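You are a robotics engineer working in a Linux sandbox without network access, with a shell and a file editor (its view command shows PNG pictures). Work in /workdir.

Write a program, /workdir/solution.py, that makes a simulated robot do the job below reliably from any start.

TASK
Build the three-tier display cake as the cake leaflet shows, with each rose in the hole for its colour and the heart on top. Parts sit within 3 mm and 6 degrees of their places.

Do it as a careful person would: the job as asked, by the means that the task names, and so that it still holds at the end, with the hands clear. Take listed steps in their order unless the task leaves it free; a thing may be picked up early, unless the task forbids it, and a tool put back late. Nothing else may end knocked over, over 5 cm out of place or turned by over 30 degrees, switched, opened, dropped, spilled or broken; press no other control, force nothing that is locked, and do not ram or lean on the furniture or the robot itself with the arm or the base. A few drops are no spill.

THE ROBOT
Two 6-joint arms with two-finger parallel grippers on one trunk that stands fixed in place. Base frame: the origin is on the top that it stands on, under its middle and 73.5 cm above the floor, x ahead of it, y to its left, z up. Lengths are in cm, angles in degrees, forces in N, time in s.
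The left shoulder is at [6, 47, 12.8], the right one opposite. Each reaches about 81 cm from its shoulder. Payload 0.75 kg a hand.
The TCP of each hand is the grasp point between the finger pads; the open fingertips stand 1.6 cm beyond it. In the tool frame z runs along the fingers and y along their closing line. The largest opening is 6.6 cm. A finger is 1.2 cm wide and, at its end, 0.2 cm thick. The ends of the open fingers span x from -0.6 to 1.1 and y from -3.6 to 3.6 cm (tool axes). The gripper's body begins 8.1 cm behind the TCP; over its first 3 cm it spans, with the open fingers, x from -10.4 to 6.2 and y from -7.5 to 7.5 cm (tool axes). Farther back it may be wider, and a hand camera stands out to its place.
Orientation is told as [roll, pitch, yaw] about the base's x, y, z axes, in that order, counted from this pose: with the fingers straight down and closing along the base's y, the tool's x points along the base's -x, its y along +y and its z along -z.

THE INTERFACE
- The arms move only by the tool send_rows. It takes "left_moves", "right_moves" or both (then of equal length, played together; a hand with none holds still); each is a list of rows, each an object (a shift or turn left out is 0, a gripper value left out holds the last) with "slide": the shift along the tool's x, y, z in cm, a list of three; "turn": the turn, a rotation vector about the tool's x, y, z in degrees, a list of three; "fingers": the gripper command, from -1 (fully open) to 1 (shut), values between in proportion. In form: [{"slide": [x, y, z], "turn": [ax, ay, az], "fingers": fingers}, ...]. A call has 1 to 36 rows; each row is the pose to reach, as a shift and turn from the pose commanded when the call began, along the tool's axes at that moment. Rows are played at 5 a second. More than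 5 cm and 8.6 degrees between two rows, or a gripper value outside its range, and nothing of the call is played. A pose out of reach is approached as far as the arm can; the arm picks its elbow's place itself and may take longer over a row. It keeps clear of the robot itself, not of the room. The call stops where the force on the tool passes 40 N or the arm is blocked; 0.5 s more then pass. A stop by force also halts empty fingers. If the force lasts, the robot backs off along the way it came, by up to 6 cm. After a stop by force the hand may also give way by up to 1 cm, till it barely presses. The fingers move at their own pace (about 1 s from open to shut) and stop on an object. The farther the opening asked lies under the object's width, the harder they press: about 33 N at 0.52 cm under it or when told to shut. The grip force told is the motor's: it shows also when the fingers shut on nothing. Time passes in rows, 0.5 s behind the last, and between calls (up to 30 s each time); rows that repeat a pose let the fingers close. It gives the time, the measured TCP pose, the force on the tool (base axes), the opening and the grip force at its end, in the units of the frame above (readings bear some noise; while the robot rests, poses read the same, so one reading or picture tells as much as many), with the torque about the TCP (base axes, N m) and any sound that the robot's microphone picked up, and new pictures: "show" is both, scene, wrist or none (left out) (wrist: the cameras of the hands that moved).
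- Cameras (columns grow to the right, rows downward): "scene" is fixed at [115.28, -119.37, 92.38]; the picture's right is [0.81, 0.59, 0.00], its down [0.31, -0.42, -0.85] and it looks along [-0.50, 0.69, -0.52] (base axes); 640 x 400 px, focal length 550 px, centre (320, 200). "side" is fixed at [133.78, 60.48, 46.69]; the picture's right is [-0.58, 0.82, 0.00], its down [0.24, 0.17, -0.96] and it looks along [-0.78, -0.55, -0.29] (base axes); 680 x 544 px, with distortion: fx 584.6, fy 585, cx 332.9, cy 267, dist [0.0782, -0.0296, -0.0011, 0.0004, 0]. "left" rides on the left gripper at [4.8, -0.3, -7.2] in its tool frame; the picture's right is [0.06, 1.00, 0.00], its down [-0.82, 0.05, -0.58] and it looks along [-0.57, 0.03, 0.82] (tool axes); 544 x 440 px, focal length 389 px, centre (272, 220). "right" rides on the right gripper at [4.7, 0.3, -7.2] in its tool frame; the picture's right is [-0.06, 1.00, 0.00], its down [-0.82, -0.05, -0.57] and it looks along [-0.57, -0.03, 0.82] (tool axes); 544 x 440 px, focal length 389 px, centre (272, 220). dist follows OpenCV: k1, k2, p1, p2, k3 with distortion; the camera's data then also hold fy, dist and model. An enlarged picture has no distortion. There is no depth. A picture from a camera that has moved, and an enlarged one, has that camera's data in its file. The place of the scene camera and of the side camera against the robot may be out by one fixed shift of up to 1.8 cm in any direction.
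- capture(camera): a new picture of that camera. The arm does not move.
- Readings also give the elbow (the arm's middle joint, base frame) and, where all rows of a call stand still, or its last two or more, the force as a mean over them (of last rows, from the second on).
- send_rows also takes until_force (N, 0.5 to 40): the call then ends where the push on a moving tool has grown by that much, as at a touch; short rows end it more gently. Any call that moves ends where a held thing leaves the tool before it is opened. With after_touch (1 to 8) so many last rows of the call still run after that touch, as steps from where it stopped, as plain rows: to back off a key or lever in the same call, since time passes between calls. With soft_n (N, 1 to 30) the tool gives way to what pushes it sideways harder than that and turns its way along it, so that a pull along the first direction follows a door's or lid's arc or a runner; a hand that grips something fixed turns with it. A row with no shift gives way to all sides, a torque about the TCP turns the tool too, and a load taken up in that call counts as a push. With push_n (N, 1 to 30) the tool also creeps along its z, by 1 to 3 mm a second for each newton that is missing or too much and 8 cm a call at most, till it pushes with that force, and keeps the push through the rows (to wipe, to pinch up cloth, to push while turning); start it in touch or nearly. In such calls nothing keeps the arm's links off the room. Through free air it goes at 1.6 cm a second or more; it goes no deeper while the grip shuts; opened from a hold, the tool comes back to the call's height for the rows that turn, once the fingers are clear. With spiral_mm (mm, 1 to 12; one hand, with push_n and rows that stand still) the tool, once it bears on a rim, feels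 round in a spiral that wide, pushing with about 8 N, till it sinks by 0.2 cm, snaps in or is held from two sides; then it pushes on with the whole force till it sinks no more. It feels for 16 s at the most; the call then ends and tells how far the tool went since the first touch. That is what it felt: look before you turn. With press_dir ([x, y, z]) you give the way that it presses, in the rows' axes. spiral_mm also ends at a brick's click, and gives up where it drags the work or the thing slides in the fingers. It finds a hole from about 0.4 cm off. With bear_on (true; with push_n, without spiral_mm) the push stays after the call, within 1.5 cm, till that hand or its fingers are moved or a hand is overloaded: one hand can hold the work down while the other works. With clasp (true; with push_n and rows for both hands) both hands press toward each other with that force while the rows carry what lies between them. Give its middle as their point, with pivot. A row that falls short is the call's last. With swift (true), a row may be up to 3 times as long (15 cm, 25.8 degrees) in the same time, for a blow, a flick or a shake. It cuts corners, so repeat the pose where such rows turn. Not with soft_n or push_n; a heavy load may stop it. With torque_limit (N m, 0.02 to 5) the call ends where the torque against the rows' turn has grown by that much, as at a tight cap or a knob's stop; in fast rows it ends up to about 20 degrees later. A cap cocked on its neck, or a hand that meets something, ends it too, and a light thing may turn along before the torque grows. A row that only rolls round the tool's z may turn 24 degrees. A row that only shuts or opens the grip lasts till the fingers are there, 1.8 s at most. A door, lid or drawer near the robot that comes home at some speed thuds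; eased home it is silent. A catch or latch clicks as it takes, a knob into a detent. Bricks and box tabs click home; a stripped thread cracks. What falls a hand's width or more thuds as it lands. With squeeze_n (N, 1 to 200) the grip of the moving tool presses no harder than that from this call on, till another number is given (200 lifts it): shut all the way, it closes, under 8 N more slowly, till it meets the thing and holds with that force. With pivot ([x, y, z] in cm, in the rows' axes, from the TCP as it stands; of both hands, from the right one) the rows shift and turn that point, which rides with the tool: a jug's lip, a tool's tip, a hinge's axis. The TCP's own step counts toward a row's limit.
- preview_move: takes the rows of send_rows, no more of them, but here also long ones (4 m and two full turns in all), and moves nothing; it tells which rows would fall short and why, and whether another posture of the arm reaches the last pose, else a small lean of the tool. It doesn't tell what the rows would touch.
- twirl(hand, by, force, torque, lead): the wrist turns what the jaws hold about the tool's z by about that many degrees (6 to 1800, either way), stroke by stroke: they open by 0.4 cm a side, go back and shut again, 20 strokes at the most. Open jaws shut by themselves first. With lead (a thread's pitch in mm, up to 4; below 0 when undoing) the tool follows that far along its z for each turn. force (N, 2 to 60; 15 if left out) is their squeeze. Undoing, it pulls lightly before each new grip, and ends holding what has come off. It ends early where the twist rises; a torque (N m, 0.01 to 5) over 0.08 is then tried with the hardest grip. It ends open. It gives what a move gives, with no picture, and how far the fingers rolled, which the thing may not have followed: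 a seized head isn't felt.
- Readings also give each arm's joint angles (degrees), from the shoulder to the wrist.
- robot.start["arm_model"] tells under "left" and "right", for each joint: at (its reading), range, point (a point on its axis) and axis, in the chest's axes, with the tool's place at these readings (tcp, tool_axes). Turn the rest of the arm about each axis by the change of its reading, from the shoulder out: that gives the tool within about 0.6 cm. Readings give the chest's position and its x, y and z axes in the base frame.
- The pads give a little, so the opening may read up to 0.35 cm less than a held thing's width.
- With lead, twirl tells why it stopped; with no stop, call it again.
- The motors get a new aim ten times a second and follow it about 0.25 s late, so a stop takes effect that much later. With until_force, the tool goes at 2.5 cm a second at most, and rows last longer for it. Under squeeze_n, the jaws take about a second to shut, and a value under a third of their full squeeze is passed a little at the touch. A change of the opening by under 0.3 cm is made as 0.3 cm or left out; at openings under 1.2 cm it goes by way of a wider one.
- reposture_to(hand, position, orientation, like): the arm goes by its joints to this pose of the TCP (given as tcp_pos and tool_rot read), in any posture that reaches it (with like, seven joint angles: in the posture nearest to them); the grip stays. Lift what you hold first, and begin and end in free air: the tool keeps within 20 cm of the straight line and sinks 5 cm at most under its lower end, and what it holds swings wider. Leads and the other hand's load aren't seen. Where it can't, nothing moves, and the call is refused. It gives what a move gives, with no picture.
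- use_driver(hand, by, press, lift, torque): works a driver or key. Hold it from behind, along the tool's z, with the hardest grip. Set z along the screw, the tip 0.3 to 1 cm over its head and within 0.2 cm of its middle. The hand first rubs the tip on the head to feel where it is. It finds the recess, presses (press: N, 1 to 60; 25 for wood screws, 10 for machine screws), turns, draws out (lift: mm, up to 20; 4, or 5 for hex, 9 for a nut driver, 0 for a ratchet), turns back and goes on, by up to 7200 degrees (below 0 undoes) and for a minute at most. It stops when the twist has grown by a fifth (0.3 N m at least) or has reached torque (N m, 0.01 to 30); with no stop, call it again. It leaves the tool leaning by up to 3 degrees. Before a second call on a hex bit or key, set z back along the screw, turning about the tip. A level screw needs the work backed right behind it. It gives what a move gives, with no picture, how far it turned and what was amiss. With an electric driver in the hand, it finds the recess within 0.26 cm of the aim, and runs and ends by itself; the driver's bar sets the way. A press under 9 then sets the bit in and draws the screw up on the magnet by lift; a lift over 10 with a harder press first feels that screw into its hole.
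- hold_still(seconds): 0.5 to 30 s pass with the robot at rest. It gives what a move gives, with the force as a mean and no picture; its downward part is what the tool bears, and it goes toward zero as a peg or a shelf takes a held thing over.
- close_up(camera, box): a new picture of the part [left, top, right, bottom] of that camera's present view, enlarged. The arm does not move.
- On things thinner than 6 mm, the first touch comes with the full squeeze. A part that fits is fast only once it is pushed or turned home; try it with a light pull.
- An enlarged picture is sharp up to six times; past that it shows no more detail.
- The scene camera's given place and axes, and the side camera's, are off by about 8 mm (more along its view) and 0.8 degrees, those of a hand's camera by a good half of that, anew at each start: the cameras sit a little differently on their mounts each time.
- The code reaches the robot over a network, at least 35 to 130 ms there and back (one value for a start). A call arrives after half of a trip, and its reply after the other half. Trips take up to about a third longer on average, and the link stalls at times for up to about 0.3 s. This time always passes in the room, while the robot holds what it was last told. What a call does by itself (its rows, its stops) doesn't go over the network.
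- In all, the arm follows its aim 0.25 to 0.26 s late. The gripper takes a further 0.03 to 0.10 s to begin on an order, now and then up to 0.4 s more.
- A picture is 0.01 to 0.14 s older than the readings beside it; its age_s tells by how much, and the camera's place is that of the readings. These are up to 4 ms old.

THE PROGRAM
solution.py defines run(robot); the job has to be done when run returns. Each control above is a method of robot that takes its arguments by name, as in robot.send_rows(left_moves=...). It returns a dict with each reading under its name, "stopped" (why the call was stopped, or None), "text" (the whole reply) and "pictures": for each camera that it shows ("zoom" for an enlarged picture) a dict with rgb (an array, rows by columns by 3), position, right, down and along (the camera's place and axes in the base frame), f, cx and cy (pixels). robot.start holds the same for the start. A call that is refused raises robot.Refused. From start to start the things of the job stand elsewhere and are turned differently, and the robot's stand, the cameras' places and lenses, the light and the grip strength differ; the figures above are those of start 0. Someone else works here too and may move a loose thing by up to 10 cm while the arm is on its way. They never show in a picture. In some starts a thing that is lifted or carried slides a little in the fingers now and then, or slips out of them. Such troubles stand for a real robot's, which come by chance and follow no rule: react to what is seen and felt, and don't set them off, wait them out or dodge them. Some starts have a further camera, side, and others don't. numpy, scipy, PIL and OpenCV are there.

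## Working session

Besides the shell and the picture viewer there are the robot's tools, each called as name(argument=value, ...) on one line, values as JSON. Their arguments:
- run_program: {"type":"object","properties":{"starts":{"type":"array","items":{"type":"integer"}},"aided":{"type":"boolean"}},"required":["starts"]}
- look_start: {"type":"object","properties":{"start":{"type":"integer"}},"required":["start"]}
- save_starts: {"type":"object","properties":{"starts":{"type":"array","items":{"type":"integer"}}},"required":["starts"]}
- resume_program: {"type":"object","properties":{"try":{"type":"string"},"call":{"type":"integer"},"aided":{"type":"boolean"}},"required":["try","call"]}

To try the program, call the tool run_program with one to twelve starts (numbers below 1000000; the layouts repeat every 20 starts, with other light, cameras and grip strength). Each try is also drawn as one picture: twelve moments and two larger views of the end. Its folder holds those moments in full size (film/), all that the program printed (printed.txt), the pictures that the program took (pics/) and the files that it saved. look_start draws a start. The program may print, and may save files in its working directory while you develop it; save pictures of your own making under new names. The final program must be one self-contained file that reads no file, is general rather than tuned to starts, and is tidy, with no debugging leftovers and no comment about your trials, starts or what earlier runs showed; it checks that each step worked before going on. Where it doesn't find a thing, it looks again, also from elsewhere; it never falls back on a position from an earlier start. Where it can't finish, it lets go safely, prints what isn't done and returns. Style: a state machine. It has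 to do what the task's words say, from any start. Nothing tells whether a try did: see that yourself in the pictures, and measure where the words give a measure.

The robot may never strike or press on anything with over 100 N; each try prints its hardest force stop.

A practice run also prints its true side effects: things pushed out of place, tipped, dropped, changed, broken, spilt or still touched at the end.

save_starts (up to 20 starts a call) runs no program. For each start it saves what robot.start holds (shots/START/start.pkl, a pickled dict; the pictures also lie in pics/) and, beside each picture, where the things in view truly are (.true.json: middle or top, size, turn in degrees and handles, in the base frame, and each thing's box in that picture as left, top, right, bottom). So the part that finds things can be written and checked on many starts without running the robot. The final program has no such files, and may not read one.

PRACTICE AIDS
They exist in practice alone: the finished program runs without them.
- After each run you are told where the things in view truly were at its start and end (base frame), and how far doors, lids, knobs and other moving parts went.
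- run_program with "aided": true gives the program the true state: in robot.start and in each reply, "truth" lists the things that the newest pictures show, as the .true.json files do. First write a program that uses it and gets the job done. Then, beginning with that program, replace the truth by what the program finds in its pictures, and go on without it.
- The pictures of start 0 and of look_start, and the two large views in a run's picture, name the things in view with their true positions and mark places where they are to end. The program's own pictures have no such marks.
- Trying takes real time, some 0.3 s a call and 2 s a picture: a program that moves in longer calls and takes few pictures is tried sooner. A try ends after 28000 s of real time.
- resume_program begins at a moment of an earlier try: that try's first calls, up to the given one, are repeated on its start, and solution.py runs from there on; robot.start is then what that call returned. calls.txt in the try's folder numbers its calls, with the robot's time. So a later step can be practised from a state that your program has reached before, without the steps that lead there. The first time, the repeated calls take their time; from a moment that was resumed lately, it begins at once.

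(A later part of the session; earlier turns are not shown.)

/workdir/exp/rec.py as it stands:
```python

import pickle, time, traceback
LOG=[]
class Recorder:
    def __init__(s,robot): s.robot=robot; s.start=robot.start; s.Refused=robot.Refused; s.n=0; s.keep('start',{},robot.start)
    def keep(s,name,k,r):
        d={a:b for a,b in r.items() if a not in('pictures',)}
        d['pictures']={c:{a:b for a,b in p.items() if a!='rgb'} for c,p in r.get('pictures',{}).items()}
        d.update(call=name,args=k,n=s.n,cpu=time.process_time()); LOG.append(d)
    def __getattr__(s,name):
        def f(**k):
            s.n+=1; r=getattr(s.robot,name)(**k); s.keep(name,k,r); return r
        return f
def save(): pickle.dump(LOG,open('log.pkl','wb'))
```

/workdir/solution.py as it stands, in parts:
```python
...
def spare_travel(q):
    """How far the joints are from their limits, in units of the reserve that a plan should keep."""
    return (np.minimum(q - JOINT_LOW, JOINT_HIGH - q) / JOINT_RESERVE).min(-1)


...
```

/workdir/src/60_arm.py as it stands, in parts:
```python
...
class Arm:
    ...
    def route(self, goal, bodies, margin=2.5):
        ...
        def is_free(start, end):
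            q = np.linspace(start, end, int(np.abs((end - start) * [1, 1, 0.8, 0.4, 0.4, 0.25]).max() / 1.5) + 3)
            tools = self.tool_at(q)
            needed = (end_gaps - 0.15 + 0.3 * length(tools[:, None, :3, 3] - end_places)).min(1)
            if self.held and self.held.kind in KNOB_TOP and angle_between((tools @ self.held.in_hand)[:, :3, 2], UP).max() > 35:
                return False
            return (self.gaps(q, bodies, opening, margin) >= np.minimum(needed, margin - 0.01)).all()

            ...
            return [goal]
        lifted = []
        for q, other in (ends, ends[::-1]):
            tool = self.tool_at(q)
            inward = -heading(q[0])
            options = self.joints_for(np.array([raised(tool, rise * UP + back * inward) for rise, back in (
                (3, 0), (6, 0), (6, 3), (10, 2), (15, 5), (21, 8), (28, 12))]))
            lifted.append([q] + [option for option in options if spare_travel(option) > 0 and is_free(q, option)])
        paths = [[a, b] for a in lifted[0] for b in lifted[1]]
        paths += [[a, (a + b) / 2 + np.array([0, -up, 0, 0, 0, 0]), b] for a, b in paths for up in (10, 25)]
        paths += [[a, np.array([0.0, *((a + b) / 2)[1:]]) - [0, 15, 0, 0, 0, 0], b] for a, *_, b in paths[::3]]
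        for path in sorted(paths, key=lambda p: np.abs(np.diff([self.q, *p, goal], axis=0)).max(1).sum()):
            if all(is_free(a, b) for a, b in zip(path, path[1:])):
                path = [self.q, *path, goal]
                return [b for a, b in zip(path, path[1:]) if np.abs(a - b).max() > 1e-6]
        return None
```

View /workdir/v/a.png

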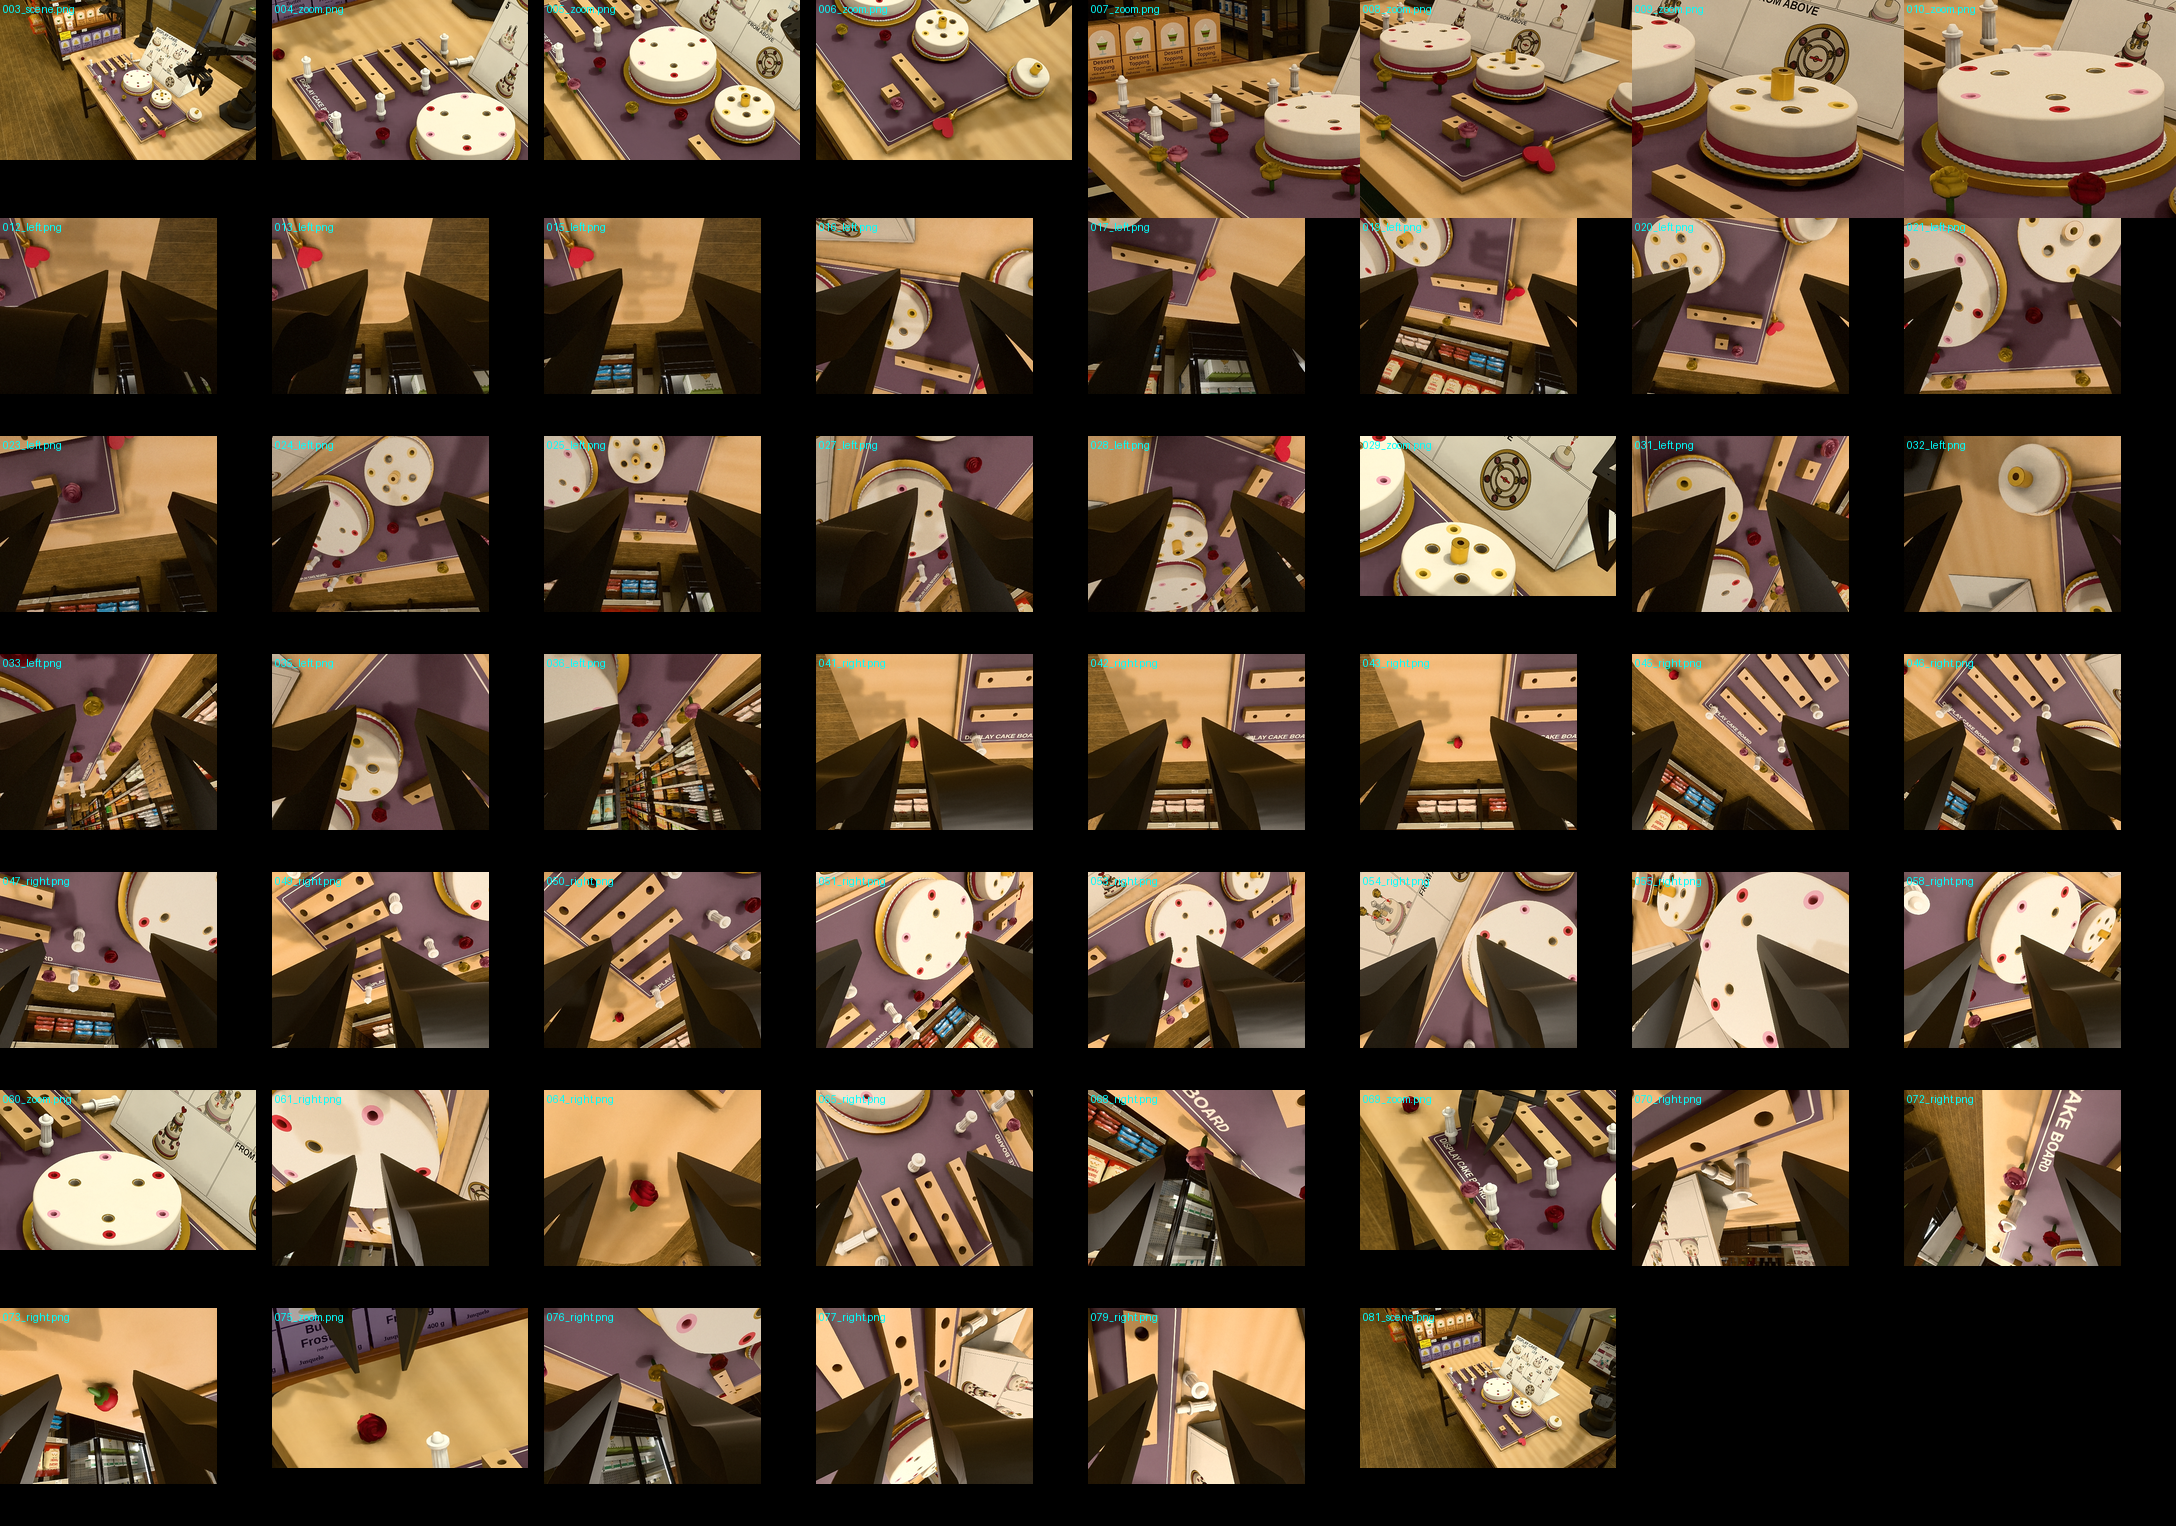

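run_program(starts=[22,3,4,5,26,27,8,9,10], aided=true)

```text
start 22: the program ran to its end; ended at 57 s after 31 calls; force stops 0; side effects: none; picture: runs/010_start22/film.png
truly, at the start (base frame, cm): bottom tier middle [53.5, 2.1, 4.1], turned 96.0 degrees; pillar middle [50.9, -27.3, 4.5], turned -156.0 degrees; pillar middle [36.9, -21.6, 4.5], turned 95.0 degrees; pillar middle [60.0, -33.4, 4.5], turned 9.0 degrees; pillar middle [36.5, -27.4, 4.5], turned -94.0 degrees; pillar middle [66.8, -19.0, 4.5], turned 37.0 degrees; red rose middle [69.2, -25.2, 1.7], turned 165.0 degrees; red rose middle [51.2, -22.0, 3.0], turned 118.0 degrees; middle tier middle [43.5, 22.5, 4.9], turned 90.0 degrees; red rose middle [69.5, 27.7, 1.8], turned -133.0 degrees; pink rose middle [68.0, -1.0, 3.0], turned 73.0 degrees; pink rose middle [43.8, -22.9, 2.6], turned -142.0 degrees; pillar middle [39.1, -36.1, 3.3], turned -5.0 degrees; pink rose middle [53.3, 21.0, 3.0], turned 63.0 degrees; yellow rose middle [56.9, -29.8, 2.3], turned 89.0 degrees; yellow rose middle [51.8, -13.3, 3.0], turned -114.0 degrees
truly, at the end (base frame, cm): bottom tier middle [53.5, 2.1, 4.1], turned 96.0 degrees; pillar middle [50.9, -27.3, 4.5], turned -156.0 degrees; pillar middle [36.9, -21.6, 4.5], turned 95.0 degrees; pillar middle [60.0, -33.4, 4.5], turned 9.0 degrees; pillar middle [36.5, -27.4, 4.5], turned -94.0 degrees; pillar middle [66.8, -19.0, 4.5], turned 37.0 degrees; red rose middle [69.2, -25.2, 1.7], turned 165.0 degrees; red rose middle [51.2, -22.0, 3.0], turned 118.0 degrees; middle tier middle [43.5, 22.5, 4.9], turned 90.0 degrees; red rose middle [69.5, 27.7, 1.8], turned -133.0 degrees; pink rose middle [68.0, -1.0, 3.0], turned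 73.0 degrees; pink rose middle [43.8, -22.9, 2.6], turned -142.0 degrees; pillar middle [39.1, -36.1, 3.3], turned -5.0 degrees; pink rose middle [53.3, 21.0, 3.0], turned 63.0 degrees; yellow rose middle [56.9, -29.8, 2.3], turned 89.0 degrees; yellow rose middle [51.8, -13.3, 3.0], turned -114.0 degrees
Traceback (most recent call last):
  File "solution.py", line 755, in run
    try: main(Recorder(robot))
         ~~~~^^^^^^^^^^^^^^^^^
  File "solution.py", line 752, in main
    a.follow(a.route(a.joints_for(pose([30,58*m,30],tool_rot(15*m,0))),B,3.))
    ~~~~~~~~^^^^^^^^^^^^^^^^^^^^^^^^^^^^^^^^^^^^^^^^^^^^^^^^^^^^^^^^^^^^^^^^^
  File "solution.py", line 648, in follow
    for start, end in zip([self.q] + list(path), path)]
                                     ~~~~^^^^^^
TypeError: 'NoneType' object is not iterable
cpu 1.756049231 calls 32

start 3: the program ran to its end; ended at 129 s after 60 calls; force stops 0; side effects: none; picture: runs/010_start3/film.png
truly, at the start (base frame, cm): bottom tier middle [57.4, 0.5, 4.1], turned 90.0 degrees; pillar middle [66.8, -17.3, 4.5], turned -137.0 degrees; pillar middle [62.5, -13.8, 4.5], turned -35.0 degrees; pillar middle [39.3, 5.6, 4.5], turned -115.0 degrees; pillar middle [36.6, -31.1, 4.5], turned 62.0 degrees; pillar middle [38.9, -1.8, 4.5], turned -21.0 degrees; red rose middle [47.3, -36.1, 1.8], turned 152.0 degrees; red rose middle [54.9, -15.7, 3.0], turned 86.0 degrees; middle tier middle [43.5, 22.5, 4.9], turned 90.0 degrees; red rose middle [43.7, 8.9, 3.0], turned 134.0 degrees; pink rose middle [64.7, -29.1, 3.0], turned -64.0 degrees; pink rose middle [57.0, -40.2, 1.0], turned 82.0 degrees; pillar middle [31.8, -35.4, 1.0], turned -89.0 degrees; pink rose middle [62.6, 41.5,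 1.8], turned -13.0 degrees; yellow rose middle [69.5, -24.9, 1.8], turned 73.0 degrees; yellow rose middle [39.6, -36.1, 1.8], turned 95.0 degrees
truly, at the end (base frame, cm): bottom tier middle [57.4, 0.5, 4.1], turned 90.0 degrees; pillar middle [66.8, -17.3, 4.5], turned -137.0 degrees; pillar middle [62.5, -13.8, 4.5], turned -35.0 degrees; pillar middle [39.3, 5.6, 4.5], turned -115.0 degrees; pillar middle [36.6, -31.1, 4.5], turned 62.0 degrees; pillar middle [38.9, -1.8, 4.5], turned -21.0 degrees; red rose middle [47.3, -36.1, 1.8], turned 152.0 degrees; red rose middle [54.9, -15.7, 3.0], turned 86.0 degrees; middle tier middle [43.5, 22.5, 4.9], turned 90.0 degrees; red rose middle [43.7, 8.9, 3.0], turned 134.0 degrees; pink rose middle [64.7, -29.1, 3.0], turned -64.0 degrees; pink rose middle [57.0, -40.2, 1.0], turned 82.0 degrees; pillar middle [28.3, -29.3, 1.0], turned -78.0 degrees; pink rose middle [62.6, 41.5, 1.8], turned -13.0 degrees; yellow rose middle [69.5, -24.9, 1.8], turned 73.0 degrees; yellow rose middle [39.6, -36.1, 1.8], turned 95.0 degrees
cpu 3.189682947 calls 61

start 4: the program ran to its end; ended at 116 s after 58 calls; force stops 0; side effects: none; picture: runs/010_start4/film.png
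truly, at the start (base frame, cm): bottom tier middle [42.5, -2.5, 4.1], turned 90.0 degrees; pillar middle [45.6, -24.7, 4.5], turned -108.0 degrees; pillar middle [49.8, -21.6, 4.5], turned 36.0 degrees; pillar middle [40.4, -25.0, 4.0], turned 139.0 degrees; pillar middle [32.6, -39.6, 4.5], turned 4.0 degrees; pillar middle [59.4, -8.9, 4.5], turned -15.0 degrees; red rose middle [30.1, -31.0, 1.8], turned -65.0 degrees; red rose middle [61.8, -16.5, 3.0], turned -39.0 degrees; middle tier middle [38.5, 17.5, 4.9], turned 90.0 degrees; red rose middle [61.3, 20.1, 3.0], turned -34.0 degrees; pink rose middle [47.5, -17.2, 3.0], turned 79.0 degrees; pink rose middle [61.6, -38.2, 3.0], turned -7.0 degrees; pillar middle [51.5, -31.5, 4.5], turned -139.0 degrees; pink rose middle [52.2, 12.2, 3.0], turned -171.0 degrees; yellow rose middle [33.4, -18.5, 3.0], turned 61.0 degrees; yellow rose middle [45.3, -32.0, 2.2], turned 60.0 degrees
truly, at the end (base frame, cm): bottom tier middle [42.5, -2.5, 4.1], turned 90.0 degrees; pillar middle [45.6, -24.7, 4.5], turned -108.0 degrees; pillar middle [49.8, -21.6, 4.5], turned 36.0 degrees; pillar middle [40.4, -25.0, 4.0], turned 139.0 degrees; pillar middle [32.6, -39.6, 4.5], turned 4.0 degrees; pillar middle [59.4, -8.9, 4.5], turned -15.0 degrees; red rose middle [30.1, -31.0, 1.8], turned -65.0 degrees; red rose middle [61.8, -16.5, 3.0], turned -39.0 degrees; middle tier middle [38.5, 17.5, 4.9], turned 90.0 degrees; red rose middle [61.3, 20.1, 3.0], turned -34.0 degrees; pink rose middle [47.5, -17.2, 3.0], turned 79.0 degrees; pink rose middle [61.6, -38.2, 3.0], turned -7.0 degrees; pillar middle [51.5, -31.5, 4.5], turned -139.0 degrees; pink rose middle [52.2, 12.2, 3.0], turned -171.0 degrees; yellow rose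 middle [33.4, -18.5, 3.0], turned 61.0 degrees; yellow rose middle [45.3, -32.0, 2.2], turned 60.0 degrees
cpu 3.331025578 calls 59

start 5: the program ran to its end; ended at 116 s after 60 calls; force stops 0; side effects: none; picture: runs/010_start5/film.png
truly, at the start (base frame, cm): bottom tier middle [42.5, -2.5, 4.1], turned 90.0 degrees; pillar middle [62.8, -35.9, 4.5], turned 164.0 degrees; pillar middle [41.3, -39.7, 4.5], turned -15.0 degrees; pillar middle [63.7, -16.6, 4.5], turned -125.0 degrees; pillar middle [38.2, -17.5, 4.5], turned -33.0 degrees; pillar middle [61.4, -12.2, 4.5], turned 149.0 degrees; red rose middle [45.5, -19.7, 3.0], turned 84.0 degrees; red rose middle [51.4, -28.6, 2.3], turned -114.0 degrees; middle tier middle [38.4, 29.4, 4.9], turned 91.0 degrees; red rose middle [62.9, 31.3, 3.0], turned 60.0 degrees; pink rose middle [33.3, -18.5, 3.0], turned 121.0 degrees; pink rose middle [64.2, -23.4, 1.7], turned -149.0 degrees; pillar middle [51.4, -16.4, 4.5], turned 139.0 degrees; pink rose middle [56.1, 10.8, 3.0], turned 158.0 degrees; yellow rose middle [37.1, -41.2, 1.8], turned 101.0 degrees; yellow rose middle [30.4, -27.8, 1.8], turned 43.0 degrees
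truly, at the end (base frame, cm): bottom tier middle [42.5, -2.5, 4.1], turned 90.0 degrees; pillar middle [62.8, -35.9, 4.5], turned 164.0 degrees; pillar middle [41.3, -39.7, 4.5], turned -15.0 degrees; pillar middle [63.7, -16.6, 4.5], turned -125.0 degrees; pillar middle [38.2, -17.5, 4.5], turned -33.0 degrees; pillar middle [61.4, -12.2, 4.5], turned 149.0 degrees; red rose middle [45.5, -19.7, 3.0], turned 84.0 degrees; red rose middle [51.4, -28.6, 2.3], turned -114.0 degrees; middle tier middle [38.4, 29.4, 4.9], turned 91.0 degrees; red rose middle [62.9, 31.3, 3.0], turned 60.0 degrees; pink rose middle [33.3, -18.5, 3.0], turned 121.0 degrees; pink rose middle [64.2, -23.4, 1.7], turned -149.0 degrees; pillar middle [51.4, -16.4, 4.5], turned 139.0 degrees; pink rose middle [56.1, 10.8, 3.0], turned 158.0 degrees; yellow rose middle [37.1, -41.2, 1.8], turned 101.0 degrees; yellow rose middle [30.4, -27.8, 1.8], turned 43.0 degrees
cpu 3.267239798 calls 61

start 26: the program ran to its end; ended at 119 s after 58 calls; force stops 0; side effects: none; picture: runs/010_start26/film.png
truly, at the start (base frame, cm): bottom tier middle [42.5, -2.5, 4.1], turned 90.0 degrees; pillar middle [40.3, -39.7, 4.5], turned -98.0 degrees; pillar middle [45.7, -38.4, 4.5], turned -129.0 degrees; pillar middle [36.0, -24.0, 4.7], turned -27.0 degrees; pillar middle [31.4, -39.4, 4.5], turned 166.0 degrees; pillar middle [32.3, -34.7, 4.5], turned -160.0 degrees; red rose middle [63.2, -14.3, 3.0], turned 55.0 degrees; red rose middle [45.5, -24.3, 2.3], turned -86.0 degrees; middle tier middle [38.5, 17.5, 4.9], turned 90.0 degrees; red rose middle [54.6, 13.6, 3.0], turned 134.0 degrees; pink rose middle [30.5, -28.9, 1.8], turned -98.0 degrees; pink rose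 middle [41.8, -30.0, 3.4], turned 133.0 degrees; pillar middle [58.3, 0.8, 4.5], turned 24.0 degrees; pink rose middle [61.1, 7.5, 3.0], turned -80.0 degrees; yellow rose middle [39.2, -18.5, 3.0], turned 37.0 degrees; yellow rose middle [42.1, -24.1, 3.4], turned -95.0 degrees
truly, at the end (base frame, cm): bottom tier middle [42.5, -2.5, 4.1], turned 90.0 degrees; pillar middle [40.3, -39.7, 4.5], turned -98.0 degrees; pillar middle [45.7, -38.4, 4.5], turned -129.0 degrees; pillar middle [36.0, -24.0, 4.7], turned -27.0 degrees; pillar middle [31.4, -39.4, 4.5], turned 166.0 degrees; pillar middle [32.3, -34.7, 4.5], turned -160.0 degrees; red rose middle [63.2, -14.3, 3.0], turned 55.0 degrees; red rose middle [45.5, -24.3, 2.3], turned -86.0 degrees; middle tier middle [38.5, 17.5, 4.9], turned 90.0 degrees; red rose middle [54.6, 13.6, 3.0], turned 134.0 degrees; pink rose middle [30.5, -28.9, 1.8], turned -98.0 degrees; pink rose middle [41.8, -30.0, 3.4], turned 133.0 degrees; pillar middle [58.3, 0.8, 4.5], turned 24.0 degrees; pink rose middle [61.1, 7.5, 3.0], turned -80.0 degrees; yellow rose middle [39.2, -18.5, 3.0], turned 37.0 degrees; yellow rose middle [42.1, -24.1, 3.4], turned -95.0 degrees
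cpu 3.081118664 calls 59

start 27: the program ran to its end; ended at 117 s after 60 calls; force stops 0; side effects: none; picture: runs/010_start27/film.png
truly, at the start (base frame, cm): bottom tier middle [42.9, -2.2, 4.1], turned 90.0 degrees; pillar middle [59.1, -8.1, 4.5], turned -129.0 degrees; pillar middle [63.8, -36.0, 4.5], turned -123.0 degrees; pillar middle [53.2, -19.5, 4.5], turned 162.0 degrees; pillar middle [33.6, -21.0, 4.5], turned -74.0 degrees; pillar middle [47.7, -38.2, 4.5], turned 64.0 degrees; red rose middle [30.4, -37.9, 1.8], turned 159.0 degrees; red rose middle [62.0, -41.0, 1.8], turned -73.0 degrees; middle tier middle [38.9, 17.8, 4.9], turned 90.0 degrees; red rose middle [63.7, 31.3, 3.0], turned 30.0 degrees; pink rose middle [52.7, -37.3, 3.0], turned 58.0 degrees; pink rose middle [63.3, -1.1, 3.0], turned 162.0 degrees; pillar middle [58.2, -18.4, 4.5], turned 60.0 degrees; pink rose middle [56.2, -0.2, 3.0], turned 1.0 degrees; yellow rose middle [42.4, -29.6, 3.5], turned -168.0 degrees; yellow rose middle [63.8, -23.8, 3.0], turned -130.0 degrees
truly, at the end (base frame, cm): bottom tier middle [42.9, -2.2, 4.1], turned 90.0 degrees; pillar middle [59.1, -8.1, 4.5], turned -129.0 degrees; pillar middle [63.8, -36.0, 4.5], turned -123.0 degrees; pillar middle [53.2, -19.5, 4.5], turned 162.0 degrees; pillar middle [33.6, -21.0, 4.5], turned -74.0 degrees; pillar middle [47.7, -38.2, 4.5], turned 64.0 degrees; red rose middle [30.4, -37.9, 1.8], turned 159.0 degrees; red rose middle [62.0, -41.0, 1.8], turned -73.0 degrees; middle tier middle [38.9, 17.8, 4.9], turned 90.0 degrees; red rose middle [63.7, 31.3, 3.0], turned 30.0 degrees; pink rose middle [52.7, -37.3, 3.0], turned 58.0 degrees; pink rose middle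 [63.3, -1.1, 3.0], turned 162.0 degrees; pillar middle [58.2, -18.4, 4.5], turned 60.0 degrees; pink rose middle [56.2, -0.2, 3.0], turned 1.0 degrees; yellow rose middle [42.4, -29.6, 3.5], turned -168.0 degrees; yellow rose middle [63.8, -23.8, 3.0], turned -130.0 degrees
cpu 3.133917754 calls 61

start 8: the program ran to its end; ended at 128 s after 62 calls; force stops 0; side effects: none; picture: runs/010_start8/film.png
truly, at the start (base frame, cm): bottom tier middle [47.4, -5.1, 4.1], turned 32.0 degrees; pillar middle [60.1, -40.1, 4.5], turned 121.0 degrees; pillar middle [63.2, -22.3, 4.5], turned -167.0 degrees; pillar middle [40.4, -22.8, 4.0], turned -73.0 degrees; pillar middle [31.6, -24.1, 4.5], turned 18.0 degrees; pillar middle [53.1, -22.8, 4.5], turned 117.0 degrees; red rose middle [49.7, -41.1, 1.8], turned 10.0 degrees; red rose middle [42.9, -40.2, 3.0], turned -164.0 degrees; middle tier middle [38.5, 17.5, 4.9], turned 90.0 degrees; red rose middle [45.1, 27.8, 3.0], turned 145.0 degrees; pink rose middle [57.5, -25.5, 3.0], turned 164.0 degrees; pink rose middle [30.1, -28.7, 1.8], turned 164.0 degrees; pillar middle [36.3, -39.6, 4.5], turned -63.0 degrees; pink rose middle [53.4, 34.0, 3.0], turned 109.0 degrees; yellow rose middle [60.3, -31.8, 3.0], turned -96.0 degrees; yellow rose middle [64.8, -13.3, 1.8], turned -86.0 degrees
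truly, at the end (base frame, cm): bottom tier middle [47.4, -5.1, 4.1], turned 32.0 degrees; pillar middle [60.1, -40.1, 4.5], turned 121.0 degrees; pillar middle [63.2, -22.3, 4.5], turned -167.0 degrees; pillar middle [40.4, -22.8, 4.0], turned -73.0 degrees; pillar middle [31.6, -24.1, 4.5], turned 18.0 degrees; pillar middle [53.1, -22.8, 4.5], turned 117.0 degrees; red rose middle [49.7, -41.1, 1.8], turned 10.0 degrees; red rose middle [42.9, -40.2, 3.0], turned -164.0 degrees; middle tier middle [38.5, 17.5, 4.9], turned 90.0 degrees; red rose middle [45.1, 27.8, 3.0], turned 145.0 degrees; pink rose middle [57.5, -25.5, 3.0], turned 164.0 degrees; pink rose middle [30.1, -28.7, 1.8], turned 164.0 degrees; pillar middle [36.3, -39.6, 4.5], turned -63.0 degrees; pink rose middle [53.4, 34.0, 3.0], turned 109.0 degrees; yellow rose middle [60.3, -31.8, 3.0], turned -96.0 degrees; yellow rose middle [64.8, -13.3, 1.8], turned -86.0 degrees
cpu 3.722822421 calls 63

start 9: the program ran to its end; ended at 135 s after 60 calls; force stops 0; side effects: none; picture: runs/010_start9/film.png
truly, at the start (base frame, cm): bottom tier middle [42.5, 2.5, 4.1], turned 90.0 degrees; pillar middle [32.2, -22.9, 4.5], turned -6.0 degrees; pillar middle [40.4, -19.7, 4.0], turned -101.0 degrees; pillar middle [32.7, -16.2, 4.5], turned -172.0 degrees; pillar middle [42.0, -35.3, 4.5], turned -88.0 degrees; pillar middle [31.9, -10.8, 4.5], turned -136.0 degrees; red rose middle [63.0, -11.1, 3.0], turned 20.0 degrees; red rose middle [59.8, -35.3, 3.0], turned 8.0 degrees; middle tier middle [40.7, 23.4, 4.9], turned 47.0 degrees; red rose middle [57.1, 19.6, 3.0], turned -136.0 degrees; pink rose middle [33.9, -35.1, 3.0], turned -137.0 degrees; pink rose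 middle [47.6, -35.4, 3.0], turned -130.0 degrees; pillar middle [51.1, -22.4, 4.5], turned -4.0 degrees; pink rose middle [61.3, 7.3, 3.0], turned 16.0 degrees; yellow rose middle [56.9, 10.3, 3.0], turned -95.0 degrees; yellow rose middle [62.2, -25.3, 3.0], turned 140.0 degrees
truly, at the end (base frame, cm): bottom tier middle [42.5, 2.5, 4.1], turned 90.0 degrees; pillar middle [32.2, -22.9, 4.5], turned -6.0 degrees; pillar middle [40.4, -19.7, 4.0], turned -101.0 degrees; pillar middle [32.7, -16.2, 4.5], turned -172.0 degrees; pillar middle [42.0, -35.3, 4.5], turned -88.0 degrees; pillar middle [31.9, -10.8, 4.5], turned -136.0 degrees; red rose middle [63.0, -11.1, 3.0], turned 20.0 degrees; red rose middle [59.8, -35.3, 3.0], turned 8.0 degrees; middle tier middle [40.7, 23.4, 4.9], turned 47.0 degrees; red rose middle [57.1, 19.6, 3.0], turned -136.0 degrees; pink rose middle [33.9, -35.1, 3.0], turned -137.0 degrees; pink rose middle [47.6, -35.4, 3.0], turned -130.0 degrees; pillar middle [51.1, -22.4, 4.5], turned -4.0 degrees; pink rose middle [61.3, 7.3, 3.0], turned 16.0 degrees; yellow rose middle [56.9, 10.3, 3.0], turned -95.0 degrees; yellow rose middle [62.2, -25.3, 3.0], turned 140.0 degrees
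cpu 2.973214077 calls 61

start 10: the program ran to its end; ended at 119 s after 59 calls; force stops 0; side effects: none; picture: runs/010_start10/film.png
truly, at the start (base frame, cm): bottom tier middle [53.4, 0.2, 4.1], turned -17.0 degrees; pillar middle [33.5, -21.7, 1.4], turned -89.0 degrees; pillar middle [30.2, -31.0, 1.0], turned -93.0 degrees; pillar middle [42.8, -41.7, 1.0], turned -179.0 degrees; pillar middle [50.8, -36.1, 3.3], turned 0.0 degrees; pillar middle [51.4, -17.4, 3.3], turned -16.0 degrees; red rose middle [66.7, -23.7, 3.0], turned -101.0 degrees; red rose middle [56.8, -32.5, 2.3], turned 77.0 degrees; middle tier middle [43.5, 22.5, 4.9], turned 90.0 degrees; red rose middle [44.0, 41.1, 1.8], turned 74.0 degrees; pink rose middle [50.2, -21.9, 2.3], turned -61.0 degrees; pink rose middle [66.6, -28.7, 3.0], turned 172.0 degrees; pillar middle [65.3, -17.2, 4.5], turned -138.0 degrees; pink rose middle [44.8, 36.2, 3.0], turned -70.0 degrees; yellow rose middle [69.8, -9.4, 1.8], turned 148.0 degrees; yellow rose middle [39.8, -11.8, 3.0], turned -98.0 degrees
truly, at the end (base frame, cm): bottom tier middle [53.4, 0.2, 4.1], turned -17.0 degrees; pillar middle [33.5, -21.7, 1.4], turned -89.0 degrees; pillar middle [30.2, -31.0, 1.0], turned -93.0 degrees; pillar middle [42.8, -41.7, 1.0], turned -179.0 degrees; pillar middle [50.8, -36.1, 3.3], turned 0.0 degrees; pillar middle [51.4, -17.4, 3.3], turned -16.0 degrees; red rose middle [66.7, -23.7, 3.0], turned -101.0 degrees; red rose middle [56.8, -32.5, 2.3], turned 77.0 degrees; middle tier middle [43.5, 22.5, 4.9], turned 90.0 degrees; red rose middle [44.0, 41.1, 1.8], turned 74.0 degrees; pink rose middle [50.2, -21.9, 2.3], turned -61.0 degrees; pink rose middle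 [66.6, -28.7, 3.0], turned 172.0 degrees; pillar middle [65.3, -17.2, 4.5], turned -138.0 degrees; pink rose middle [44.8, 36.2, 3.0], turned -70.0 degrees; yellow rose middle [69.8, -9.4, 1.8], turned 148.0 degrees; yellow rose middle [39.8, -11.8, 3.0], turned -98.0 degrees
cpu 2.962195422 calls 60
```

```bash
free -m
```

```text
               total        used        free      shared  buff/cache   available
Mem:            3984         355        3381          13         471        3629
Swap:              0           0           0
```

```bash
cd /workdir && python3 - <<'E'
s=open('src/60_arm.py').read()
a=s.index("        paths = [[a, b] for a in lifted[0]"); 
s=s[:a]+'''        random = np.random.default_rng(0)
        paths = [[a, b] for a in lifted[0] for b in lifted[1]]
        paths += [[a, (a + b) / 2 - [0, up, 0, 0, 0, 0], b] for a, b in paths for up in (10, 25)]
        paths.sort(key=lambda p: np.abs(np.diff([self.q, *p, goal], axis=0)).max(1).sum())
        for _ in range(120):
            a, b = (options[random.integers(len(options))] for options in lifted)
            via = (a + b) / 2 + random.normal([0, -15, 0, 0, 0, 0], [25, 15, 20, 30, 25, 30])
            paths += [[a, via, b]] if spare_travel(via) > 0 else []
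        for path in paths:
            if all(is_free(a, b) for a, b in zip(path, path[1:])):
                path = [self.q, *path, goal]
                return [b for a, b in zip(path, path[1:]) if np.abs(a - b).max() > 1e-6]
        return None
'''
open('src/60_arm.py','w').write(s)
E
cat src/[0-6]*.py exp/rec.py exp/collect.py > solution.py; python3 -c "import solution"
```

```text
(no output)
```

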